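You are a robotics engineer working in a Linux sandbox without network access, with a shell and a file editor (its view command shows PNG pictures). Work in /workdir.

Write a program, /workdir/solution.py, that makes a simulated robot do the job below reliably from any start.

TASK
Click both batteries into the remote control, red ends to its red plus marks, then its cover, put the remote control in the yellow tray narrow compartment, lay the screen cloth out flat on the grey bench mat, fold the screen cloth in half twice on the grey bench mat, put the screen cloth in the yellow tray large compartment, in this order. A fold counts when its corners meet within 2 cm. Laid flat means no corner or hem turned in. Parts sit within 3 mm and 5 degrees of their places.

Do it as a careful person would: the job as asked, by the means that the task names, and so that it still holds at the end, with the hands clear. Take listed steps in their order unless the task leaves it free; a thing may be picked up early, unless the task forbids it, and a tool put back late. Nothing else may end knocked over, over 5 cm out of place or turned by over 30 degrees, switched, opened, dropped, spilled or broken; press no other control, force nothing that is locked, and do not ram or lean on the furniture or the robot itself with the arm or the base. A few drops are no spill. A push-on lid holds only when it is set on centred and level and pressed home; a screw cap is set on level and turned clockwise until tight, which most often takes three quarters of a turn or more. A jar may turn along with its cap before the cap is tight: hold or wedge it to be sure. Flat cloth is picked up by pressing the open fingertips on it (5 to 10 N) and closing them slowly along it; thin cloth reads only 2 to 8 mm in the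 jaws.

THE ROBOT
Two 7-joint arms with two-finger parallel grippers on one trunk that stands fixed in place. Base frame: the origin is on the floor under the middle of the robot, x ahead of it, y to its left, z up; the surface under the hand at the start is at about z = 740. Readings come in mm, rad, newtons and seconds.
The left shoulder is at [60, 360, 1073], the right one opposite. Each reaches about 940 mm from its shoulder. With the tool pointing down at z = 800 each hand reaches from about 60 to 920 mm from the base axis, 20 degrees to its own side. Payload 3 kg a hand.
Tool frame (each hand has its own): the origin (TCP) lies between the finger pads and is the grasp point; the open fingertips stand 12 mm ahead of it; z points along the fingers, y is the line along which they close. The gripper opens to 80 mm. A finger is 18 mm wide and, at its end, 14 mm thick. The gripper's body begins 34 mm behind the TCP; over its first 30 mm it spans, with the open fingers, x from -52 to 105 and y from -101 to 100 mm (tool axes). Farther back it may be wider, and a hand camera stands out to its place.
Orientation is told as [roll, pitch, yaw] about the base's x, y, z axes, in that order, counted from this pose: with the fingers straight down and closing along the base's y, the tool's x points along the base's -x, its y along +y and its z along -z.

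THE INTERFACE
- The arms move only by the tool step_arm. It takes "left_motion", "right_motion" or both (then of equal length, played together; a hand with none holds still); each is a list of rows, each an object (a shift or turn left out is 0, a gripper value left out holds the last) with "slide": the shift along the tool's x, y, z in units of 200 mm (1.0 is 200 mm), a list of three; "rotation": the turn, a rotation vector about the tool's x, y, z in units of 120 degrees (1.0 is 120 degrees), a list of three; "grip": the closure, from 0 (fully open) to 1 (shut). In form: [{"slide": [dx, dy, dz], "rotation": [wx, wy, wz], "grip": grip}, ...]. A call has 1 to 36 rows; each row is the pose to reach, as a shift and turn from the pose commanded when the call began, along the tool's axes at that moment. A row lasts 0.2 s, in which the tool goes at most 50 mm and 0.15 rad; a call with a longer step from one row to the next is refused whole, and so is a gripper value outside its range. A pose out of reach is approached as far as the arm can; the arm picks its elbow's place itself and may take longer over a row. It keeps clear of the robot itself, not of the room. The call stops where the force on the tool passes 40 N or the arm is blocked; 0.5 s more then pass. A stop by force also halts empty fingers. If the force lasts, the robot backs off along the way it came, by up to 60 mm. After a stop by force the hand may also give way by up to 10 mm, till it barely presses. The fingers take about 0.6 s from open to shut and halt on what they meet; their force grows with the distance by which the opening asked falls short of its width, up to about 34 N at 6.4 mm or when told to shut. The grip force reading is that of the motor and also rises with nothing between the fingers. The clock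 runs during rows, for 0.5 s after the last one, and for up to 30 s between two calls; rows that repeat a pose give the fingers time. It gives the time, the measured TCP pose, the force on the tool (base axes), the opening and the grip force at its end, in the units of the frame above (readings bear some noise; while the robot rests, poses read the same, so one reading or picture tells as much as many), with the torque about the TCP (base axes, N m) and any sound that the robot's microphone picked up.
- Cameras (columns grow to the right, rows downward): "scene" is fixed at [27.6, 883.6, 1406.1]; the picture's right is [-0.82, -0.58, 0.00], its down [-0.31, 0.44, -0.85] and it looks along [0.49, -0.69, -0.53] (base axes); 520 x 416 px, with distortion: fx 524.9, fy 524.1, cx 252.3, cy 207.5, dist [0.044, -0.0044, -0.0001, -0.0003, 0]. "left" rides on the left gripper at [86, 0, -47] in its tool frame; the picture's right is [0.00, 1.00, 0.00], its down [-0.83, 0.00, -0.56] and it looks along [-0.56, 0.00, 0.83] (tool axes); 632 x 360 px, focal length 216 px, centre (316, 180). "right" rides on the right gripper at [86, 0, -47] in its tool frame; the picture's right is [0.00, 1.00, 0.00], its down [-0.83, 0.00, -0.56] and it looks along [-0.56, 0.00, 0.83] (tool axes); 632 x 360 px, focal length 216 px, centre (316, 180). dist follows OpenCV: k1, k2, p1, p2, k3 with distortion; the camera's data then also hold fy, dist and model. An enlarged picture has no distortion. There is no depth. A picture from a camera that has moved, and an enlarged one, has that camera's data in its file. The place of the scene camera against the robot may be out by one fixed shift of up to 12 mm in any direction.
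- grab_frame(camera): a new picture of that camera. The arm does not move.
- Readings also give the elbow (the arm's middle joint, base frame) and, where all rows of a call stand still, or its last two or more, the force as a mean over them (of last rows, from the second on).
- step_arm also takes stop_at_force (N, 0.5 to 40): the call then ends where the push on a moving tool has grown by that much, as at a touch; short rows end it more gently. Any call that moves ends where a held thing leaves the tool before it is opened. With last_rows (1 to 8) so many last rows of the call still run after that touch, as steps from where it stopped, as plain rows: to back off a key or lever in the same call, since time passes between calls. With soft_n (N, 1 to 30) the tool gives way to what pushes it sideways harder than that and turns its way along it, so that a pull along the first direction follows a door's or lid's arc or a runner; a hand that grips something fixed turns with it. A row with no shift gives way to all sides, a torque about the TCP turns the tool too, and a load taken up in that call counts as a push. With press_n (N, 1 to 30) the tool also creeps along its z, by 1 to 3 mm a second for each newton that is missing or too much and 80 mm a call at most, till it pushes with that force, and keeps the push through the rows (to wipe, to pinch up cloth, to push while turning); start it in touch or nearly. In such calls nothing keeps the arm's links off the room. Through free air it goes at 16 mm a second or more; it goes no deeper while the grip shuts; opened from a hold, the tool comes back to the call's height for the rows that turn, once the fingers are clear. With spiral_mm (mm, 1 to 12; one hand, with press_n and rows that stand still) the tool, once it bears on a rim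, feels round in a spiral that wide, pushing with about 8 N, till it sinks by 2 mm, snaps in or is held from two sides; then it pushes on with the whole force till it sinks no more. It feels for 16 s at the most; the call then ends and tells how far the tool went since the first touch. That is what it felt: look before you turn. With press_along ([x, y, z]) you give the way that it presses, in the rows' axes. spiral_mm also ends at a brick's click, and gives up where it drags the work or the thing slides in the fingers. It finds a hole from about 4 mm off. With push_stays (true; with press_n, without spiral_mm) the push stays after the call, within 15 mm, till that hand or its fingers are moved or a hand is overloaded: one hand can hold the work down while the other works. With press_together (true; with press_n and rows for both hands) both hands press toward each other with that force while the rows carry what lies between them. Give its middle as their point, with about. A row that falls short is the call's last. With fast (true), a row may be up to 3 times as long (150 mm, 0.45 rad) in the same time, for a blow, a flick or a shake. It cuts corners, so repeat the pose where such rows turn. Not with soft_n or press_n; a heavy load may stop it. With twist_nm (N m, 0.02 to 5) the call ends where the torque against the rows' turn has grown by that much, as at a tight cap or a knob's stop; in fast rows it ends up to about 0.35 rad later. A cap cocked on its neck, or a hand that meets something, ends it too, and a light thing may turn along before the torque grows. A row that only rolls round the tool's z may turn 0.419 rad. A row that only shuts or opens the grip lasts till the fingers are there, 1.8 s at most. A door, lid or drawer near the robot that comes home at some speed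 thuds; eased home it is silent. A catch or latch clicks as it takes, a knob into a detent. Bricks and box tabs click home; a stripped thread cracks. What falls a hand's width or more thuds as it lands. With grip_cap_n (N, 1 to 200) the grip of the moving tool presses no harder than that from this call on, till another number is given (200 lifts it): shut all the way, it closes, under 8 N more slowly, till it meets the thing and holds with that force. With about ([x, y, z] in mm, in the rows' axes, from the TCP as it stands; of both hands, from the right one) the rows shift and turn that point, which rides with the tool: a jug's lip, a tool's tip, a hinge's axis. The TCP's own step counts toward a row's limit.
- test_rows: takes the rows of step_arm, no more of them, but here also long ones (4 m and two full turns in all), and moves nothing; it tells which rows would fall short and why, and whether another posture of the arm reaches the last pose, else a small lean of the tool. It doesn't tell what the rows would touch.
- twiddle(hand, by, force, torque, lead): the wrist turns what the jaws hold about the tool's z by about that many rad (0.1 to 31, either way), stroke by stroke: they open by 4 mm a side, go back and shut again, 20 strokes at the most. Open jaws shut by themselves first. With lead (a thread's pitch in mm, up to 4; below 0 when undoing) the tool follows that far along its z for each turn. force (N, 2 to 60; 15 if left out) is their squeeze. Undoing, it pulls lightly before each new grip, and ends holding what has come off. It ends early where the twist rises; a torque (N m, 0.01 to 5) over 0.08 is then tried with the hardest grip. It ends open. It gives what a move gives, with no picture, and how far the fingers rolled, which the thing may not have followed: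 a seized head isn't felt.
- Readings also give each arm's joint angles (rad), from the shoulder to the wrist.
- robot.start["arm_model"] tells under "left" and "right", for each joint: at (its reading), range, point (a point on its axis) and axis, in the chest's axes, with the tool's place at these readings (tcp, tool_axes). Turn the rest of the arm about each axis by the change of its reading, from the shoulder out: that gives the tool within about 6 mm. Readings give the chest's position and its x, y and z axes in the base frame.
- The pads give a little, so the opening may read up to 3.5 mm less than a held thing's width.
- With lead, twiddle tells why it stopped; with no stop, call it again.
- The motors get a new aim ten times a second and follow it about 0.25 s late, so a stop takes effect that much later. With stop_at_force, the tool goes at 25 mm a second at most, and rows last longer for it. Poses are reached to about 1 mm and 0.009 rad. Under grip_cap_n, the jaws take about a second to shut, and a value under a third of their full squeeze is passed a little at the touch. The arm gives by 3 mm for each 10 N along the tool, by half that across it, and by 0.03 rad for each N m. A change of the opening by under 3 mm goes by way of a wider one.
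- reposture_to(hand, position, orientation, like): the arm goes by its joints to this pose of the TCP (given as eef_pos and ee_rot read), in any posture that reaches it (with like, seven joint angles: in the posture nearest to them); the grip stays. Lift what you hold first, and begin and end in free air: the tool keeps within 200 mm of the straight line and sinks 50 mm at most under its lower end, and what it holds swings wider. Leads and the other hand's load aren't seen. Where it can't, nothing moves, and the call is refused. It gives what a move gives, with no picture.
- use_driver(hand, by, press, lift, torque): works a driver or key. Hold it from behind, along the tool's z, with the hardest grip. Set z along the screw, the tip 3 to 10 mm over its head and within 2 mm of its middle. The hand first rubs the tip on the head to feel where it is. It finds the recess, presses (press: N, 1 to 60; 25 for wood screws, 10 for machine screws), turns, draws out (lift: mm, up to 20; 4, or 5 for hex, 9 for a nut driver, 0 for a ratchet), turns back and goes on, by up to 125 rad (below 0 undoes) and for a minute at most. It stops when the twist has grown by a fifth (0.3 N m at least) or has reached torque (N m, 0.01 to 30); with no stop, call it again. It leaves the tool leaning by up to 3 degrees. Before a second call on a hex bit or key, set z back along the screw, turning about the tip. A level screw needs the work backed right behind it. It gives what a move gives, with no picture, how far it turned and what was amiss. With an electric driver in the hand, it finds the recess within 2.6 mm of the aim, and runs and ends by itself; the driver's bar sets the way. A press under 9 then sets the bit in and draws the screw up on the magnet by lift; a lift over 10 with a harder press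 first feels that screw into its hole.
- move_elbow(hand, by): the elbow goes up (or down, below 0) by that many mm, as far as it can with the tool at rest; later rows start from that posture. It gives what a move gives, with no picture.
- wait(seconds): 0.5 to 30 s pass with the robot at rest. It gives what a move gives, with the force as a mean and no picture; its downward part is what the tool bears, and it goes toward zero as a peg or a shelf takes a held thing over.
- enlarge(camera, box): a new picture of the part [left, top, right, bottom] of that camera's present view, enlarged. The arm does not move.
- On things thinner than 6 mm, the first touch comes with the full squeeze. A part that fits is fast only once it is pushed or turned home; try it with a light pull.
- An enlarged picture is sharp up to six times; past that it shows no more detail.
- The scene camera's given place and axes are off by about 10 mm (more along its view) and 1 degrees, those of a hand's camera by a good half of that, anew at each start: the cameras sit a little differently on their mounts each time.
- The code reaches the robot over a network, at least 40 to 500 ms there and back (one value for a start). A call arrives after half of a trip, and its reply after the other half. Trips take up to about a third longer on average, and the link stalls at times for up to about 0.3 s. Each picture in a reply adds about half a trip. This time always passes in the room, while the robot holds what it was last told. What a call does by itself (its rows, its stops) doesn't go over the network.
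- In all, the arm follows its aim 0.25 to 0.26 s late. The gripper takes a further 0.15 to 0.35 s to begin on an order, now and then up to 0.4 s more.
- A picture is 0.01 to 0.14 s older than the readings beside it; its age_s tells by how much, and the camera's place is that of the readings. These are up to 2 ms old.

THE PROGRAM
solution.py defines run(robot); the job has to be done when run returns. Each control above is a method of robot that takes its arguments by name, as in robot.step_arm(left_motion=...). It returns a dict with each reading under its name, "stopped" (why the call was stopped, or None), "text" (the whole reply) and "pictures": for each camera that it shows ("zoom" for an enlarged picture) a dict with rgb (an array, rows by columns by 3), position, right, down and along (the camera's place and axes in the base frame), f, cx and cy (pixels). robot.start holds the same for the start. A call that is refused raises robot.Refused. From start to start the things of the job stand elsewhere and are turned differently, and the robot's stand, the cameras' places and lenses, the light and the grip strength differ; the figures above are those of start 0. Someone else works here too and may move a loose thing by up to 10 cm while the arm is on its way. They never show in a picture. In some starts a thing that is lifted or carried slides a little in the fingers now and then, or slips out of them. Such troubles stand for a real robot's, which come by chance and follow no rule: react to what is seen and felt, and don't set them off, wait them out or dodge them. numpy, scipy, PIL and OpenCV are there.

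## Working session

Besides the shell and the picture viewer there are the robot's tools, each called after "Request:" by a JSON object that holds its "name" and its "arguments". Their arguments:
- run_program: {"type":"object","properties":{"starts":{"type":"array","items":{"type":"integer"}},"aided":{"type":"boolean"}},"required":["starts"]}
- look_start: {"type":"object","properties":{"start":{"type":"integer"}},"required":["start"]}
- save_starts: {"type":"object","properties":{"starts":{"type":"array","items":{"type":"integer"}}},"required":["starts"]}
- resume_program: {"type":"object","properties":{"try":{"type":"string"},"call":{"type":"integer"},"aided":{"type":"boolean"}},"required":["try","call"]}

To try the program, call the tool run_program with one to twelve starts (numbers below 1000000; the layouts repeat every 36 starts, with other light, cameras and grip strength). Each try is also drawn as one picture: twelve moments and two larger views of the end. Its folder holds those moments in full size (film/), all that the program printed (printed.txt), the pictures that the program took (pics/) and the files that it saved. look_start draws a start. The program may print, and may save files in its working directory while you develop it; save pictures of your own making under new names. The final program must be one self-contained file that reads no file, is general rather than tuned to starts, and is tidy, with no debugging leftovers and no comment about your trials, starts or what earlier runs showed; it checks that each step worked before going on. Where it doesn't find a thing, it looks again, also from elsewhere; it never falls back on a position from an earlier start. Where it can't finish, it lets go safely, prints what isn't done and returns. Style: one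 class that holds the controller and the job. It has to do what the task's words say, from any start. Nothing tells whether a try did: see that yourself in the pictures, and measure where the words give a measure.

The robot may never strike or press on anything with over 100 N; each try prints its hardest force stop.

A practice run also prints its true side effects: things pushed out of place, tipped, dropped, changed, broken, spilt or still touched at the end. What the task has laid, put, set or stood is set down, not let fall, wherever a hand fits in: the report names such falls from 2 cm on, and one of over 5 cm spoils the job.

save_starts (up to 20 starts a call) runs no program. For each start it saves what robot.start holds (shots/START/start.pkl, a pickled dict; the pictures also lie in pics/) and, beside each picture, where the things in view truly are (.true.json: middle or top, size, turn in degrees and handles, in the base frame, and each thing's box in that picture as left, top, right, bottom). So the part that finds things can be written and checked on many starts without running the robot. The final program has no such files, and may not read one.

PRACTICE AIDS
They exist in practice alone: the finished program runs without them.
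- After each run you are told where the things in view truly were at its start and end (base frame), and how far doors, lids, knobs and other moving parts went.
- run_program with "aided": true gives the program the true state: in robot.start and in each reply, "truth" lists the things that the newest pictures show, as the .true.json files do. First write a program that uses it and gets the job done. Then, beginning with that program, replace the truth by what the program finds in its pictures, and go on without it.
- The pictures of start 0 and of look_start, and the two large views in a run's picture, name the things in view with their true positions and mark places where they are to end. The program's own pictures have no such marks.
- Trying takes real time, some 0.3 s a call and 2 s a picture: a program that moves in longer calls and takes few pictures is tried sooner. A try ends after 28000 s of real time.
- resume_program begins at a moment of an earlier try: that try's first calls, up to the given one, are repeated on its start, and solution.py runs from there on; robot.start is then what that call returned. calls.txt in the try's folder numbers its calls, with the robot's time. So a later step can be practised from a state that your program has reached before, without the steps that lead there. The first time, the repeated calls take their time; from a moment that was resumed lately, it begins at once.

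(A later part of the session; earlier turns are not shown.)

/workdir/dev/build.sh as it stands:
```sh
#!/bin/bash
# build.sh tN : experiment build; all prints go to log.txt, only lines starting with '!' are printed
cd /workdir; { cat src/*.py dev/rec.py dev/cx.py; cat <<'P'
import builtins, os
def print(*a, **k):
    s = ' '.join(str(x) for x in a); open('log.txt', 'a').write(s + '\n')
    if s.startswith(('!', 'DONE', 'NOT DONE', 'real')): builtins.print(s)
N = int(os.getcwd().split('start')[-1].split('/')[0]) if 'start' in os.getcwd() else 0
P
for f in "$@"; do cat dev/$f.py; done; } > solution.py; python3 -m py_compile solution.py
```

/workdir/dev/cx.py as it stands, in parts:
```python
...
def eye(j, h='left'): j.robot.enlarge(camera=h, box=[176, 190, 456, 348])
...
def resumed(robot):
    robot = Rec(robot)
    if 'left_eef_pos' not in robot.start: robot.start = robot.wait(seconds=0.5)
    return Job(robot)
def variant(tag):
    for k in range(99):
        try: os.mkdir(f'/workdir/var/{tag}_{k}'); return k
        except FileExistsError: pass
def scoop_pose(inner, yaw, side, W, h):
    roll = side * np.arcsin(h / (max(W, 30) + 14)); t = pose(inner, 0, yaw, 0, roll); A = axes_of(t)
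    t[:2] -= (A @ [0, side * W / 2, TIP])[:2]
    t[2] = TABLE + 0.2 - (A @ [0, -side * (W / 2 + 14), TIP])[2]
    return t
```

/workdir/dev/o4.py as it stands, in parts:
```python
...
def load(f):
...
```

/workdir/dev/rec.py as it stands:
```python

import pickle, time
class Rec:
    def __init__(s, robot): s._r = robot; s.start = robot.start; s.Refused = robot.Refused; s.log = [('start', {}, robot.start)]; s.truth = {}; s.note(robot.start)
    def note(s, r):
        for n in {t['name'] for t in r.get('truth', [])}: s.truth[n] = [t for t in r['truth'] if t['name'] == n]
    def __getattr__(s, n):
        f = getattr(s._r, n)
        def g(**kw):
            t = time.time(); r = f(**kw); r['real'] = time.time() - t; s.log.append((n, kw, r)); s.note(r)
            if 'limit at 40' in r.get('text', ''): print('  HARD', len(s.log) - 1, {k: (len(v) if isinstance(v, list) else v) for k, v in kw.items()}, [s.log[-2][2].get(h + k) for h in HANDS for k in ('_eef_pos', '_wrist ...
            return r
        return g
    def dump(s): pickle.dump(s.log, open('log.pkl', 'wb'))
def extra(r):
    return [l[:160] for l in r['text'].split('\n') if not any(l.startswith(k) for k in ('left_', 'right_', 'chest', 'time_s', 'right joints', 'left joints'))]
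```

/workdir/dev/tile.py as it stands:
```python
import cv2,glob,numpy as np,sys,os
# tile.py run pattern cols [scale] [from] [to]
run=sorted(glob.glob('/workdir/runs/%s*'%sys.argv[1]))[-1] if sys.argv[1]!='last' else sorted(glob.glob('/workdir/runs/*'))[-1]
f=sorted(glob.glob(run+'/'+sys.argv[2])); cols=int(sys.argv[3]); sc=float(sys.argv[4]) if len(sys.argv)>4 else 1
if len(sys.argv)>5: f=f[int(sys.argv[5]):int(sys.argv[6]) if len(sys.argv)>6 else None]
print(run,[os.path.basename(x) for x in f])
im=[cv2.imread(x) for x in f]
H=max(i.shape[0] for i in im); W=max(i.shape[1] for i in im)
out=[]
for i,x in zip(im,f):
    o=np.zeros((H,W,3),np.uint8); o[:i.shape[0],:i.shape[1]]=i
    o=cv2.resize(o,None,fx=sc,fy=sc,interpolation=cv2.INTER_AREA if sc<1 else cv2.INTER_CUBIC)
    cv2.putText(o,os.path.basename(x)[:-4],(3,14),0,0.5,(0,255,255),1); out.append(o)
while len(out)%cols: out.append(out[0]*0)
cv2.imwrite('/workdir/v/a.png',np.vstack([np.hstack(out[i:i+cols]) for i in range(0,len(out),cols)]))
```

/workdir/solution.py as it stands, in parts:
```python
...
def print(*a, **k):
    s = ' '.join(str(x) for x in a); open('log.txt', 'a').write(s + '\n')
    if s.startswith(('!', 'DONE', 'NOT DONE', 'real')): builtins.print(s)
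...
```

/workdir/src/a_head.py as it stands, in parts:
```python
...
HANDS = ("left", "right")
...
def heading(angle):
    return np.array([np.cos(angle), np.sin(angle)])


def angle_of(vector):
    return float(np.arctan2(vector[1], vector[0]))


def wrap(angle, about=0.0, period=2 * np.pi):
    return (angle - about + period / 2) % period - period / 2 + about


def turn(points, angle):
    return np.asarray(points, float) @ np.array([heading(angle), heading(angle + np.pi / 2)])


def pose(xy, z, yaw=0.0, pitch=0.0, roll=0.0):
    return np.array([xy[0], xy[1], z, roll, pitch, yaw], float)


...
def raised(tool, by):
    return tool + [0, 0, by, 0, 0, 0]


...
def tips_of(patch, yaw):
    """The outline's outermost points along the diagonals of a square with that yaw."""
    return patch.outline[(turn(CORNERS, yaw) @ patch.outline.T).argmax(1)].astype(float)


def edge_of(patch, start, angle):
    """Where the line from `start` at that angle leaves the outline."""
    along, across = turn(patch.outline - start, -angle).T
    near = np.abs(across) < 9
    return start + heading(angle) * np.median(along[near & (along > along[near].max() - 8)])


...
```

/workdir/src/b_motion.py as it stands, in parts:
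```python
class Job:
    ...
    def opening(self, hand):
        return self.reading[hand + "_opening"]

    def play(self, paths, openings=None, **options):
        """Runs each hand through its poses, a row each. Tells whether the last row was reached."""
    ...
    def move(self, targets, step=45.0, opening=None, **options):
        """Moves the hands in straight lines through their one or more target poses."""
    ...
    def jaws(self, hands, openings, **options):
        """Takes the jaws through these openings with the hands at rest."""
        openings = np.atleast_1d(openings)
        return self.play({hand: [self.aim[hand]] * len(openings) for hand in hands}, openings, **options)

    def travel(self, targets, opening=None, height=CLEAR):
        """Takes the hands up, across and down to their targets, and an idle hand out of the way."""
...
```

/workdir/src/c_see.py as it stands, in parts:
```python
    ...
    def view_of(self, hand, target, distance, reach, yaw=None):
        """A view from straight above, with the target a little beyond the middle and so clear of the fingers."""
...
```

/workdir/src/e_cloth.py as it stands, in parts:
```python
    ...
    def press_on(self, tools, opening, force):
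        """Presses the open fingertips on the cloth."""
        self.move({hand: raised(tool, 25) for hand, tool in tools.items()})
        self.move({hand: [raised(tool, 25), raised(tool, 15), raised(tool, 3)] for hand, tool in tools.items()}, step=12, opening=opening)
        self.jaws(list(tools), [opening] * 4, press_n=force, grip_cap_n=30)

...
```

View /workdir/v/a.png

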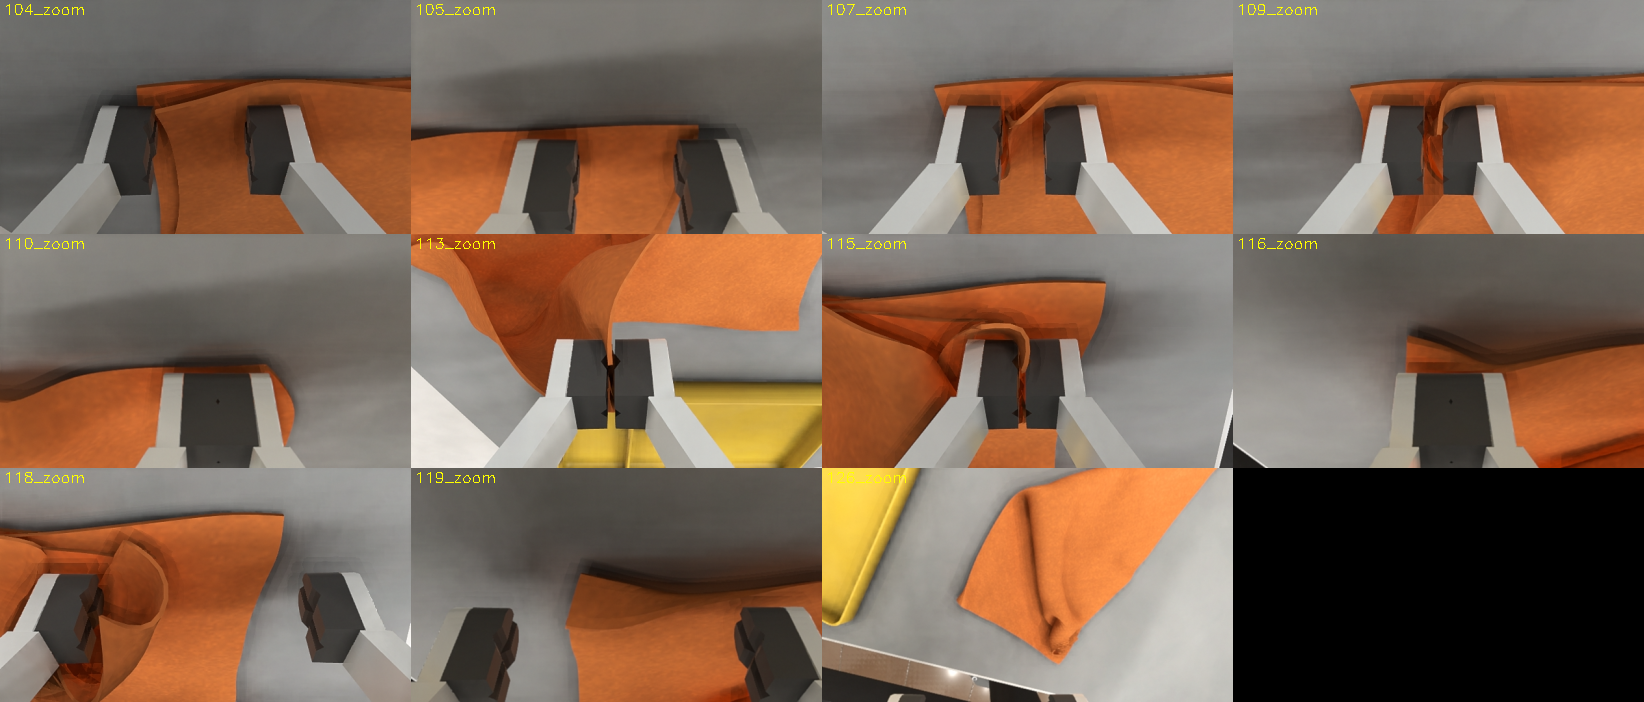

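```bash
cd /workdir && cat > dev/f1.py <<'E'
V = {}
fmt = lambda L: ' '.join('(%d %d)' % tuple(d) for d in np.round(L))
def run(robot):
    j = resumed(robot); k = variant('f1c')
    P = dict(W=44, F=10, H=100, hemin=16, spin=4, clear=1.5, h=1.3, zend=764)
    c, K, j.lens = pickle.load(open('/workdir/runs/053_start%d/views.pkl' % N, 'rb'))['strip']
    tips = tips_of(c, wrap(c.yaw, 0, np.pi)); yaw = angle_of(tips[1] - tips[3]); along, across = heading(yaw), heading(yaw + np.pi / 2)
    O = (K[0] + K[3]) / 2
    def rel(tag):
        Q = np.array(j.robot.truth['screen cloth'][0]['own_corners'])
        print('!', tag, 'K0 K3 | K1 K2', fmt(turn(Q[[0, 3, 1, 2], :2] - O, -yaw)), 'z', Q[[0, 3, 1, 2], 2] - 740, 'max', round(max(np.linalg.norm(a - b) for a in Q for b in Q)), [(j.opening(h), round(j.reading[h + '_grip_force'])) for h in HANDS])
    W = P['W']
    edge = {'right': K[1] + P['hemin'] * across - 1.0 * along}
    edge['left'] = edge_of(c, tips[0] - 38 * along - 30 * across, yaw + np.pi / 2) + 30 * along - P['spin'] * across
    inner = {h: e + (P['clear'] - W) * along for h, e in edge.items()}
    ty = {'left': yaw - np.pi / 2, 'right': yaw + np.pi / 2}; side = {'left': -1, 'right': 1}
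    Ws = np.r_[np.linspace(W, 11, 9), 5]
    path = {h: [raised(scoop_pose(inner[h], ty[h], side[h], w, P['h'] if h == 'right' else 0), 1.5) for w in Ws] for h in HANDS}
    j.travel({h: raised(path[h][0], 35) for h in HANDS}, opening=W)
    j.press_on({h: path[h][0] for h in HANDS}, W, P['F']); eye(j, 'right'); rel('pressed')
    sunk = {h: j.aim[h][2] - path[h][0][2] for h in HANDS}
    j.play({h: [raised(p, sunk[h]) for p in path[h][:-1]] for h in HANDS}, np.r_[Ws[1:-1], Ws[-2]], press_n=P['F']); eye(j, 'right'); rel('half')
    j.play({h: [np.r_[path[h][-1][:2], j.aim[h][2:]]] * 10 for h in HANDS}, 0, press_n=P['F'] / 3); eye(j, 'right'); eye(j, 'left'); rel('shut')
    start = {h: j.aim[h][:2].copy() for h in HANDS}
    span = (start['right'] - O) @ along - (W + 1.5)
    def at(t): return {h: pose(start[h] - span * (1 - np.cos(t)) / 2 * along, P['zend'] + P['H'] * np.sin(t), ty[h]) for h in HANDS}
    ts = np.linspace(0, np.pi, 22)[1:]
    j.move({h: [at(t)[h] for t in ts] for h in HANDS}); eye(j, 'right'); rel('over')
    line = {h: j.aim[h][:2].copy() for h in HANDS}
    j.jaws(list(HANDS), [15, 30, 30])
    j.move({h: raised(j.aim[h], 45) for h in HANDS}, step=12); eye(j, 'right'); eye(j, 'left'); rel('open')
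    pin = {'left': line['left'] + 40 * along - 22 * across, 'right': line['right'] + 40 * along}
    Ws = np.linspace(0, 78, 14)
    def sweep(h, w):
        t = pose(pin[h] - w / 2 * along, 756 + 0.07 * (w / 2 + 14), ty[h], 0, -side[h] * -0.07); return t
    j.move({h: raised(sweep(h, 0), 50) for h in HANDS}, opening=0); j.press_on({h: sweep(h, 0) for h in HANDS}, 0, 4); eye(j, 'right'); eye(j, 'left'); rel('pin')
    sunk = {h: j.aim[h][2] - sweep(h, 0)[2] for h in HANDS}
    j.play({h: [raised(sweep(h, w), sunk[h]) for w in np.r_[0, Ws[1:]]] for h in HANDS}, np.r_[Ws[1:], 78], press_n=4); eye(j, 'right'); eye(j, 'left'); rel('swept')
    j.move({h: raised(j.aim[h], 60) for h in HANDS}, step=12)
    j.view_of('left', np.r_[O + 80 * (along + across), 742], 260, 140, yaw); rel('end')
E
dev/build.sh f1
```

```text
(no output)
```

Request:
{"name": "resume_program", "arguments": {"try": "053_start1086", "call": 74, "aided": true}}

```text
start 1086: the program ran to its end; ended at 178 s after 32 calls; force stops 0; side effects: none; picture: runs/056_start1086/film.png
truly, at the start (base frame, mm): remote control middle [396.0, -265.0, 761.0], turned 91.0 degrees; battery middle [460.0, -205.0, 755.0], turned 91.0 degrees; battery middle [496.0, -204.0, 755.0], turned -89.0 degrees; battery cover middle [478.0, -315.0, 757.0], turned 85.0 degrees; yellow tray narrow compartment top [565.0, 399.0, 744.0], turned -105.0 degrees; screen cloth middle [483.0, 176.0, 753.0], its own corners [[363.0, 74.0, 741.0], [574.0, 70.0, 741.0], [595.0, 266.0, 743.0], [377.0, 276.0, 742.0]], 43% lying open; grey bench mat top [480.0, 160.0, 740.0], turned 0.0 degrees; yellow tray large compartment top [417.0, 439.0, 744.0], turned -105.0 degrees; red loom middle [570.0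, -386.0, 743.0]; yellow loom middle [670.0, -386.0, 743.0]; remote board middle [438.0, -265.0, 745.0], turned 1.0 degrees; red plug middle [593.0, -468.0, 745.0], turned -95.0 degrees; yellow plug middle [647.0, -468.0, 745.0], turned -76.0 degrees; red plug middle [547.0, -468.0, 745.0], turned -85.0 degrees; yellow plug middle [693.0, -468.0, 745.0], turned -109.0 degrees
truly, at the end (base frame, mm): remote control middle [396.0, -265.0, 761.0], turned 91.0 degrees; battery middle [460.0, -205.0, 755.0], turned 91.0 degrees; battery middle [496.0, -204.0, 755.0], turned -89.0 degrees; battery cover middle [478.0, -315.0, 757.0], turned 85.0 degrees; yellow tray narrow compartment top [565.0, 399.0, 744.0], turned -105.0 degrees; screen cloth middle [386.0, 154.0, 744.0], its own corners [[307.0, 90.0, 742.0], [281.0, 98.0, 750.0], [296.0, 100.0, 754.0], [313.0, 99.0, 741.0]], 29% lying open; grey bench mat top [480.0, 160.0, 740.0], turned 0.0 degrees; yellow tray large compartment top [417.0, 439.0, 744.0], turned -105.0 degrees; red plug middle [547.0, -468.0, 745.0], turned -85.0 degrees; red loom middle [570.0, -386.0, 743.0]; red plug middle [593.0, -468.0, 745.0], turned -95.0 degrees; remote board middle [438.0, -265.0, 745.0], turned 1.0 degrees; yellow tray middle [460.0, 428.0, 752.0], turned -105.0 degrees; yellow plug middle [647.0, -468.0, 745.0], turned -76.0 degrees; yellow loom middle [670.0, -386.0, 743.0]; yellow plug middle [693.0, -468.0, 745.0], turned -109.0 degrees
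! pressed K0 K3 | K1 K2 (-2 -5) (3 4) (319 -5) (324 -6) z [2. 1. 2. 0.] max 326 [(43.2, 0), (43.5, 0)]
! half K0 K3 | K1 K2 (4 -8) (8 2) (292 -3) (292 -1) z [3. 1. 6. 1.] max 288 [(9.2, 0), (10.4, 0)]
! shut K0 K3 | K1 K2 (4 -8) (8 2) (280 -5) (279 -2) z [3. 1. 5. 1.] max 276 [(1.8, 22), (3.7, 22)]
! over K0 K3 | K1 K2 (4 -7) (8 2) (47 -4) (47 -1) z [ 5.  1. 17. 12.] max 45 [(1.8, 22), (3.7, 22)]
! open K0 K3 | K1 K2 (4 -8) (8 2) (57 -5) (62 -4) z [ 3.  1. 28. 20.] max 60 [(29.6, 0), (29.8, 0)]
! pin K0 K3 | K1 K2 (4 -8) (8 2) (56 -7) (61 -5) z [ 3.  1. 26. 19.] max 59 [(0.2, 17), (0.1, 17)]
! swept K0 K3 | K1 K2 (11 -12) (15 -2) (-16 -10) (-4 -4) z [ 2.  1. 10. 10.] max 33 [(77.7, 0), (78.2, 0)]
! end K0 K3 | K1 K2 (11 -12) (15 -2) (-16 -10) (-2 -5) z [ 2.  1. 10. 14.] max 33 [(77.2, 0), (78.2, 0)]
```

```bash
cd /workdir && python3 dev/tile.py 056 'pics/*zoom.png' 4 0.65 1
```

```text
/workdir/runs/056_start1086 ['104_zoom.png', '106_zoom.png', '109_zoom.png', '110_zoom.png', '112_zoom.png', '116_zoom.png', '117_zoom.png', '122_zoom.png', '123_zoom.png', '126_zoom.png', '127_zoom.png', '134_zoom.png']
```

View /workdir/v/a.png

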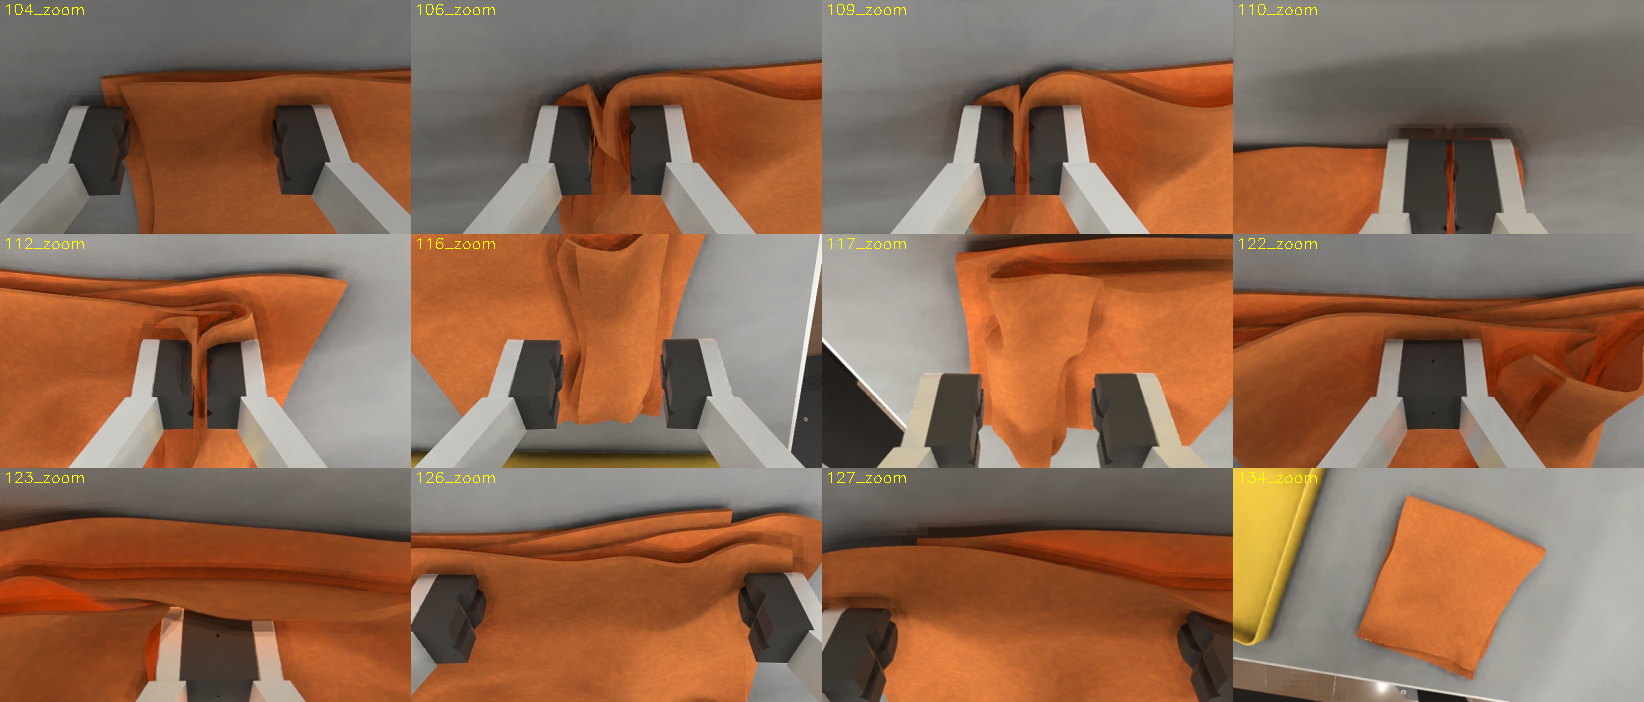

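```bash
cd /workdir; for n in $(ls -d runs/053_start* | sed 's/.*start//' | sort -n); do echo "== $n v$((n/36%6)) $(grep -A20 -E '^! quarter' runs/053_start$n/log.txt | grep -vE 'call|DONE' | sed 's/\[.*//; s/^ *//; s/^! //; s/c3 //' | tr '\n' '|')"; done
```

```text
== 1086 v0 quarter (14 6) (11 1) (3 5) max 15 |turned (-9 -9) (6 -1) (3 4) max 18 |pinch 3.3/22|pinched (-5 -8) (7 -1) (2 4)  |lifted (-6 -6) (6 -1) (3 4)  |rim (-6 -1) (3 1) (3 5)  |laid (-9 5) (1 1) (0 6)  |tray (-8 2) (2 1) (0 5) max 9 |
== 1115 v0 quarter (16 -3) (11 -15) (1 -5) max 19 |turned (11 -4) (10 -15) (1 -5) max 18 |pinch 0.3/33|pinched (13 -5) (12 -15) (2 -5)  |tray (10 -6) (12 -16) (2 -6) max 20 |
== 1119 v1 quarter (-1 -12) (5 -12) (-2 3) max 16 |turned (-13 -21) (4 -13) (-3 4) max 26 |pinch 0.0/25|pinched (-11 -20) (5 -14) (-3 4)  |tray (-10 -21) (6 -14) (-3 3) max 25 |
== 1132 v1 quarter (21 -21) (10 -29) (3 -7) max 30 |turned (17 -24) (10 -30) (3 -7) max 32 |pinch 3.5/4|pinch 2.4/6|pinch 2.3/16|pinched (16 -25) (12 -30) (3 -6)  |lifted (15 -26) (9 -32) (3 -7)  |rim (14 -25) (12 -30) (2 -7)  |laid (14 -25) (16 -29) (4 -7)  |tray (19 -22) (19 -27) (6 -7) max 33 |
== 1169 v2 quarter (20 -5) (18 -5) (10 23) max 29 |turned (25 -1) (22 -4) (12 22) max 28 |pinch 3.5/40|pinched (-17 0) (-18 2) (4 0)  |lifted (-18 0) (-19 1) (3 -1)  |rim (-17 0) (-18 2) (4 0)  |laid (-17 -1) (-19 1) (4 0)  |tray (24 -19) (21 -21) (5 8) max 33 |
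== 1179 v2 quarter (10 -16) (19 -15) (12 9) max 25 |turned (15 -12) (20 -16) (13 9) max 26 |pinch 4.1/23|pinched (-10 0) (-20 2) (-1 -1)  |lifted (-13 -7) (-24 -6) (-5 -8)  |rim (-13 -8) (-25 -7) (-6 -8)  |laid (-15 -10) (-26 -9) (-7 -10)  |tray (25 -12) (25 -15) (9 2) max 29 |
== 1199 v3 quarter (14 2) (11 -2) (-14 2) max 28 |turned (5 -5) (11 -2) (-13 2) max 24 |pinch 4.4/26|pinched (3 -2) (12 -2) (-13 3)  |lifted (0 -2) (12 -3) (-13 2)  |rim (1 1) (12 0) (-9 5)  |laid (-2 3) (12 2) (-16 4)  |tray (0 2) (12 2) (-15 4) max 27 |
== 1212 v3 quarter (19 -18) (9 -27) (0 -5) max 29 |turned (14 -23) (9 -28) (0 -6) max 30 |pinch 7.7/8|pinch 6.9/10|pinch 5.0/26|pinched (15 -22) (9 -28) (0 -6)  |lifted (11 -22) (5 -27) (-2 -6)  |rim (6 -18) (0 -23) (-3 -5)  |laid (9 -17) (5 -23) (-2 -4)  |tray (10 -17) (5 -24) (-2 -5) max 24 |
== 1243 v4 quarter (18 8) (13 4) (10 17) max 20 |turned (-5 -4) (12 4) (7 17) max 24 |pinch 2.2/8|pinch 1.8/14|pinch 1.8/15|pinched (0 -4) (17 3) (12 17)  |lifted (0 -4) (17 2) (14 16)  |rim (3 5) (22 -3) (19 13)  |laid (-1 0) (22 -1) (17 15)  |tray (-1 0) (22 0) (16 15) max 23 |
== 1259 v4 quarter (43 17) (25 4) (-3 12) max 46 |turned (21 4) (24 3) (-4 12) max 30 |pinch 1.6/29|pinched (21 6) (28 4) (-1 13)  |lifted (20 6) (27 3) (0 13)  |rim (12 4) (28 6) (-1 11)  |laid (10 -1) (31 1) (1 12)  |tray (11 -1) (31 1) (1 12) max 33 |
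== 1263 v5 quarter (11 11) (7 -3) (3 14) max 18 |turned (3 3) (5 -5) (1 13) max 18 |pinch 5.4/25|pinched (9 5) (5 -5) (2 13)  |lifted (6 3) (0 -6) (-1 13)  |rim (1 2) (-5 -7) (-4 12)  |laid (0 3) (-4 -7) (-6 11)  |tray (-1 3) (-5 -7) (-8 11) max 18 |
== 1285 v5 quarter (-21 -31) (-19 -31) (-14 -23) max 37 |turned (-24 -29) (-21 -29) (-15 -21) max 38 |pinch 7.0/16|pinched (-26 -26) (-21 -28) (-16 -19)  |lifted (-35 -25) (-24 -26) (-18 -19)  |rim (-40 -23) (-26 -24) (-19 -18)  |laid (-35 -29) (-21 -27) (-17 -20)  |tray (-31 -32) (-17 -29) (-14 -21) max 45 |
```

```bash
cd /workdir && sed -n '/def stow_cloth/,/^def \|^import/p' runs/052_start870/solution.py | head -50; grep -n "V = dict" -A3 runs/052_start870/solution.py; for n in $(ls -d runs/052_start* | sed 's/.*start//' | sort -n); do echo "== $n v$((n/36%6)) $(grep -A20 -E '^! quarter' runs/052_start$n/log.txt | grep -vE 'call|DONE' | sed 's/size.*//; s/\[.*//; s/^ *//; s/^! //; s/c3 //' | tr '\n' '|')"; done
```

```text
    def stow_cloth(self, cloth):
        hand, yaw = "left", wrap(cloth.yaw, 0, np.pi / 2)
        spine = edge_of(cloth, cloth.centre, yaw)
        if V['carry'] == 'scoop':
            openings = np.r_[np.linspace(V['W3'], 14, 7), 8]
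            path = []
            for width in openings:
                tool = pose(spine + (V['out'] - V['W3']) * heading(yaw), TABLE, yaw - np.pi / 2, 0, -3.5 / (max(width, 30) + 14))
                axes = axes_of(tool)
                path.append(tool - np.r_[(axes @ [0, -width / 2, TIP])[:2], (axes @ [0, width / 2 + 14, TIP])[2], 0, 0, 0])
            self.travel({hand: raised(path[0], 35)}, opening=openings[0])
            self.press_on({hand: path[0]}, openings[0], V['F3'])
            sunk = self.aim[hand][2] - path[0][2]
            self.play({hand: [raised(tool, sunk) for tool in path[1:-1]]}, openings[1:-1], press_n=V['F3'])
            held, twist, rest = not self.shut([hand], V['F3']), -np.pi / 2, 100 - V['W3']
        else:
            path = [pose(spine - V['in3'] * heading(yaw), CLOTH_TOUCH + 2, yaw)]
            held, twist, rest = self.pinch({hand: path[0]}, V['W3'], '3'), 0, 82 - V['in3']
        peek(self, '3', 'pinched', heading(yaw), cloth.centre)
        if held:
            goal = self.in_tray(LARGE)
            goal.yaw = wrap(self.tray.yaw, 0, np.pi / 2)
            way = heading(goal.yaw + np.pi / 2)
            goal.yaw += twist + np.pi / 2
            arm = path[-1][:2] + 8 * heading(yaw) - cloth.centre
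            self.move({hand: pose(cloth.centre + arm, 780, yaw + twist)}, step=10)
            self.move({hand: [pose(cloth.centre + turn(arm, swing) * (1 + 0.3 * swing), 780 + V['rise'] * swing, yaw + twist + swing)
                              for swing in np.linspace(0, np.pi / 2, 13)[1:]]})
            peek(self, '3', 'turned', heading(yaw + np.pi / 2), cloth.centre)
            self.move({hand: pose(self.aim[hand][:2] + 20 * way, V['lift'], yaw + twist + np.pi / 2)}, step=12)
            self.move({hand: [pose(goal.centre - back * way, V['lift'], goal.yaw) for back in (150, 30)]}, step=18)
            peek(self, '3', 'rim', way, goal.centre)
            self.move({hand: [pose(goal.centre + (rest - 26) * way, 805, goal.yaw), pose(goal.centre + rest * way, 763, goal.yaw)]}, step=15)
            peek(self, '3', 'laid', way, goal.centre)
            self.play({hand: [self.aim[hand] + np.r_[way * (width - 8) / 2 * (twist != 0), 0, 0, 0, 0] for width in (20, 32, 44, 44)]}, [20, 32, 44, 44])
        self.let_go(hand, 44)

import pickle, time
1020:V = dict(flat=0.93, slack=15, lay1=L0, lay2=L0, bias1=0, inset=18, W1=50, F1=10, F2=7, F3=8, step=8, bias2=0, biash=2, spine=12, W2=50, stretch1=1, stretch2=1,
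1021-         W3=64, out=8, lift=812, rise=0, carry='scoop', in3=5)
1022-V.update([dict(W2=56, F2=6), dict(spine=4), dict(spine=4, W2=78, W3=80), dict(spine=0), dict(spine=8, F2=10, W3=80), dict(spine=20)][N // 36 % 6])
1023-def gaps(j, tag):
== 870 v0 quarter (18 16) (6 12) (3 -1) max 25 |pinch 6.6/12|pinch 6.5/10|pinch 6.0/10|c pinched (4 26) (-11 23) (-14 9) 6.0|c turned (7 40) (-10 44) (-17 33) 4.1|c rim (-28 41) (-42 36) (-42 24) 4.1|c laid (-25 40) (-40 36) (-42 23) 4.2|tray (-15 41) (-31 40) (-35 28) max 51 |
== 899 v0 quarter (19 2) (0 16) (22 -2) max 28 |pinch 5.2/26|c pinched (9 3) (-10 16) (14 -1) 5.2|c turned (-10 20) (-18 39) (10 -4) 3.7|c rim (-24 17) (-36 30) (6 8) 3.7|c laid (-31 17) (-45 32) (6 7) 3.8|tray (-31 20) (-44 35) (6 7) max 56 |
== 903 v1 quarter (316 -16) (334 7) (15 -7) max 334 |pinch 3.0/29 stops so far: 4, the hardest at 40 N|c pinched (305 1) (294 28) (15 -7) 3.0|c turned (259 -140) (272 -117) (7 -9) 2.8|c rim (284 -3) (293 24) (7 0) 2.8|c laid (306 9) (300 40) (6 1) 2.8|tray (306 3) (314 32) (6 1) max 316 |
== 916 v1 quarter (18 9) (9 12) (5 6) max 20 |pinch 8.5/9|pinch 8.3/8|pinch 7.6/8|c pinched (5 16) (-5 18) (-9 13) 7.6|c turned (10 12) (7 19) (3 17) 3.4|c rim (-3 13) (-6 18) (-7 16) 3.4|c laid (-5 9) (-7 15) (-8 16) 3.7|tray (-3 11) (-7 16) (-6 16) max 17 |
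== 953 v2 quarter (39 -9) (37 -7) (31 -15) max 40 |pinch 5.1/36|c pinched (27 -6) (26 -3) (22 -10) 5.1|c turned (25 -9) (26 -5) (20 -13) 5.0|c rim (25 0) (26 5) (21 -4) 5.1|c laid (21 -2) (23 3) (19 -4) 5.1|tray (23 -2) (24 4) (21 -5) max 24 |
== 963 v2 quarter (34 8) (34 8) (27 -7) max 35 |pinch 6.8/32|c pinched (31 4) (30 3) (25 -8) 6.8|c turned (32 -4) (34 -5) (25 -14) 6.6|c rim (23 -2) (27 -1) (21 -7) 6.6|c laid (28 -3) (33 -1) (27 -7) 6.6|tray (29 0) (33 2) (28 -5) max 33 |
== 983 v3 quarter (13 -10) (8 -7) (4 -2) max 17 |pinch 4.0/34|c pinched (9 -13) (2 -7) (0 2) 4.0|c turned (0 -17) (-3 -9) (2 2) 4.0|c rim (-5 -9) (-3 -3) (-2 11) 4.0|c laid (-11 -8) (-11 -2) (-8 12) 4.0|tray (-4 -8) (-7 -4) (-7 11) max 19 |
== 996 v3 quarter (25 10) (8 14) (4 5) max 27 |pinch 13.3/25|c pinched (22 10) (5 15) (1 5) 13.3|c turned (25 1) (12 13) (4 7) 6.9|c rim (14 7) (3 16) (0 7) 6.8|c laid (22 6) (5 15) (1 7) 7.2|tray (23 6) (6 15) (1 6) max 23 |
== 1014 v4 quarter (10 17) (4 15) (1 8) max 19 |pinch 7.4/17|c pinched (7 19) (1 18) (-2 10) 7.4|c turned (18 13) (14 16) (7 10) 6.3|c rim (3 16) (1 19) (-1 11) 5.9|c laid (2 16) (1 19) (-2 11) 5.9|tray (2 17) (1 20) (-1 11) max 20 |
== 1027 v4 quarter (7 16) (6 10) (28 -5) max 30 |pinch 12.6/25 stops so far: 1, the hardest at 40 N|c pinched (-1 11) (-2 4) (19 -9) 12.6|c turned (-8 38) (1 23) (11 -1) 5.5|c rim (-13 39) (-8 24) (6 7) 5.5|c laid (-33 38) (-12 23) (6 6) 5.2|tray (-41 31) (-16 21) (4 8) max 52 |
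== 1069 v5 quarter (32 31) (28 37) (5 17) max 46 |pinch 3.7/29|c pinched (30 32) (26 38) (3 17) 3.7|c turned (34 20) (38 28) (9 17) 3.6|c rim (1 44) (10 49) (0 20) 3.6|c laid (9 41) (23 45) (2 20) 3.6|tray (9 41) (22 46) (2 20) max 51 |
== 1079 v5 quarter (84 -65) (30 62) (-15 6) max 138 |pinch 11.6/25|c pinched (105 -71) (37 62) (-15 6) 11.6|c turned (57 -103) (65 43) (-12 14) 3.8|c rim (74 -75) (-35 58) (-14 26) 3.8|c laid (66 -91) (-32 48) (-8 15) 3.8|tray (78 -80) (-37 45) (-8 22) max 170 |
```

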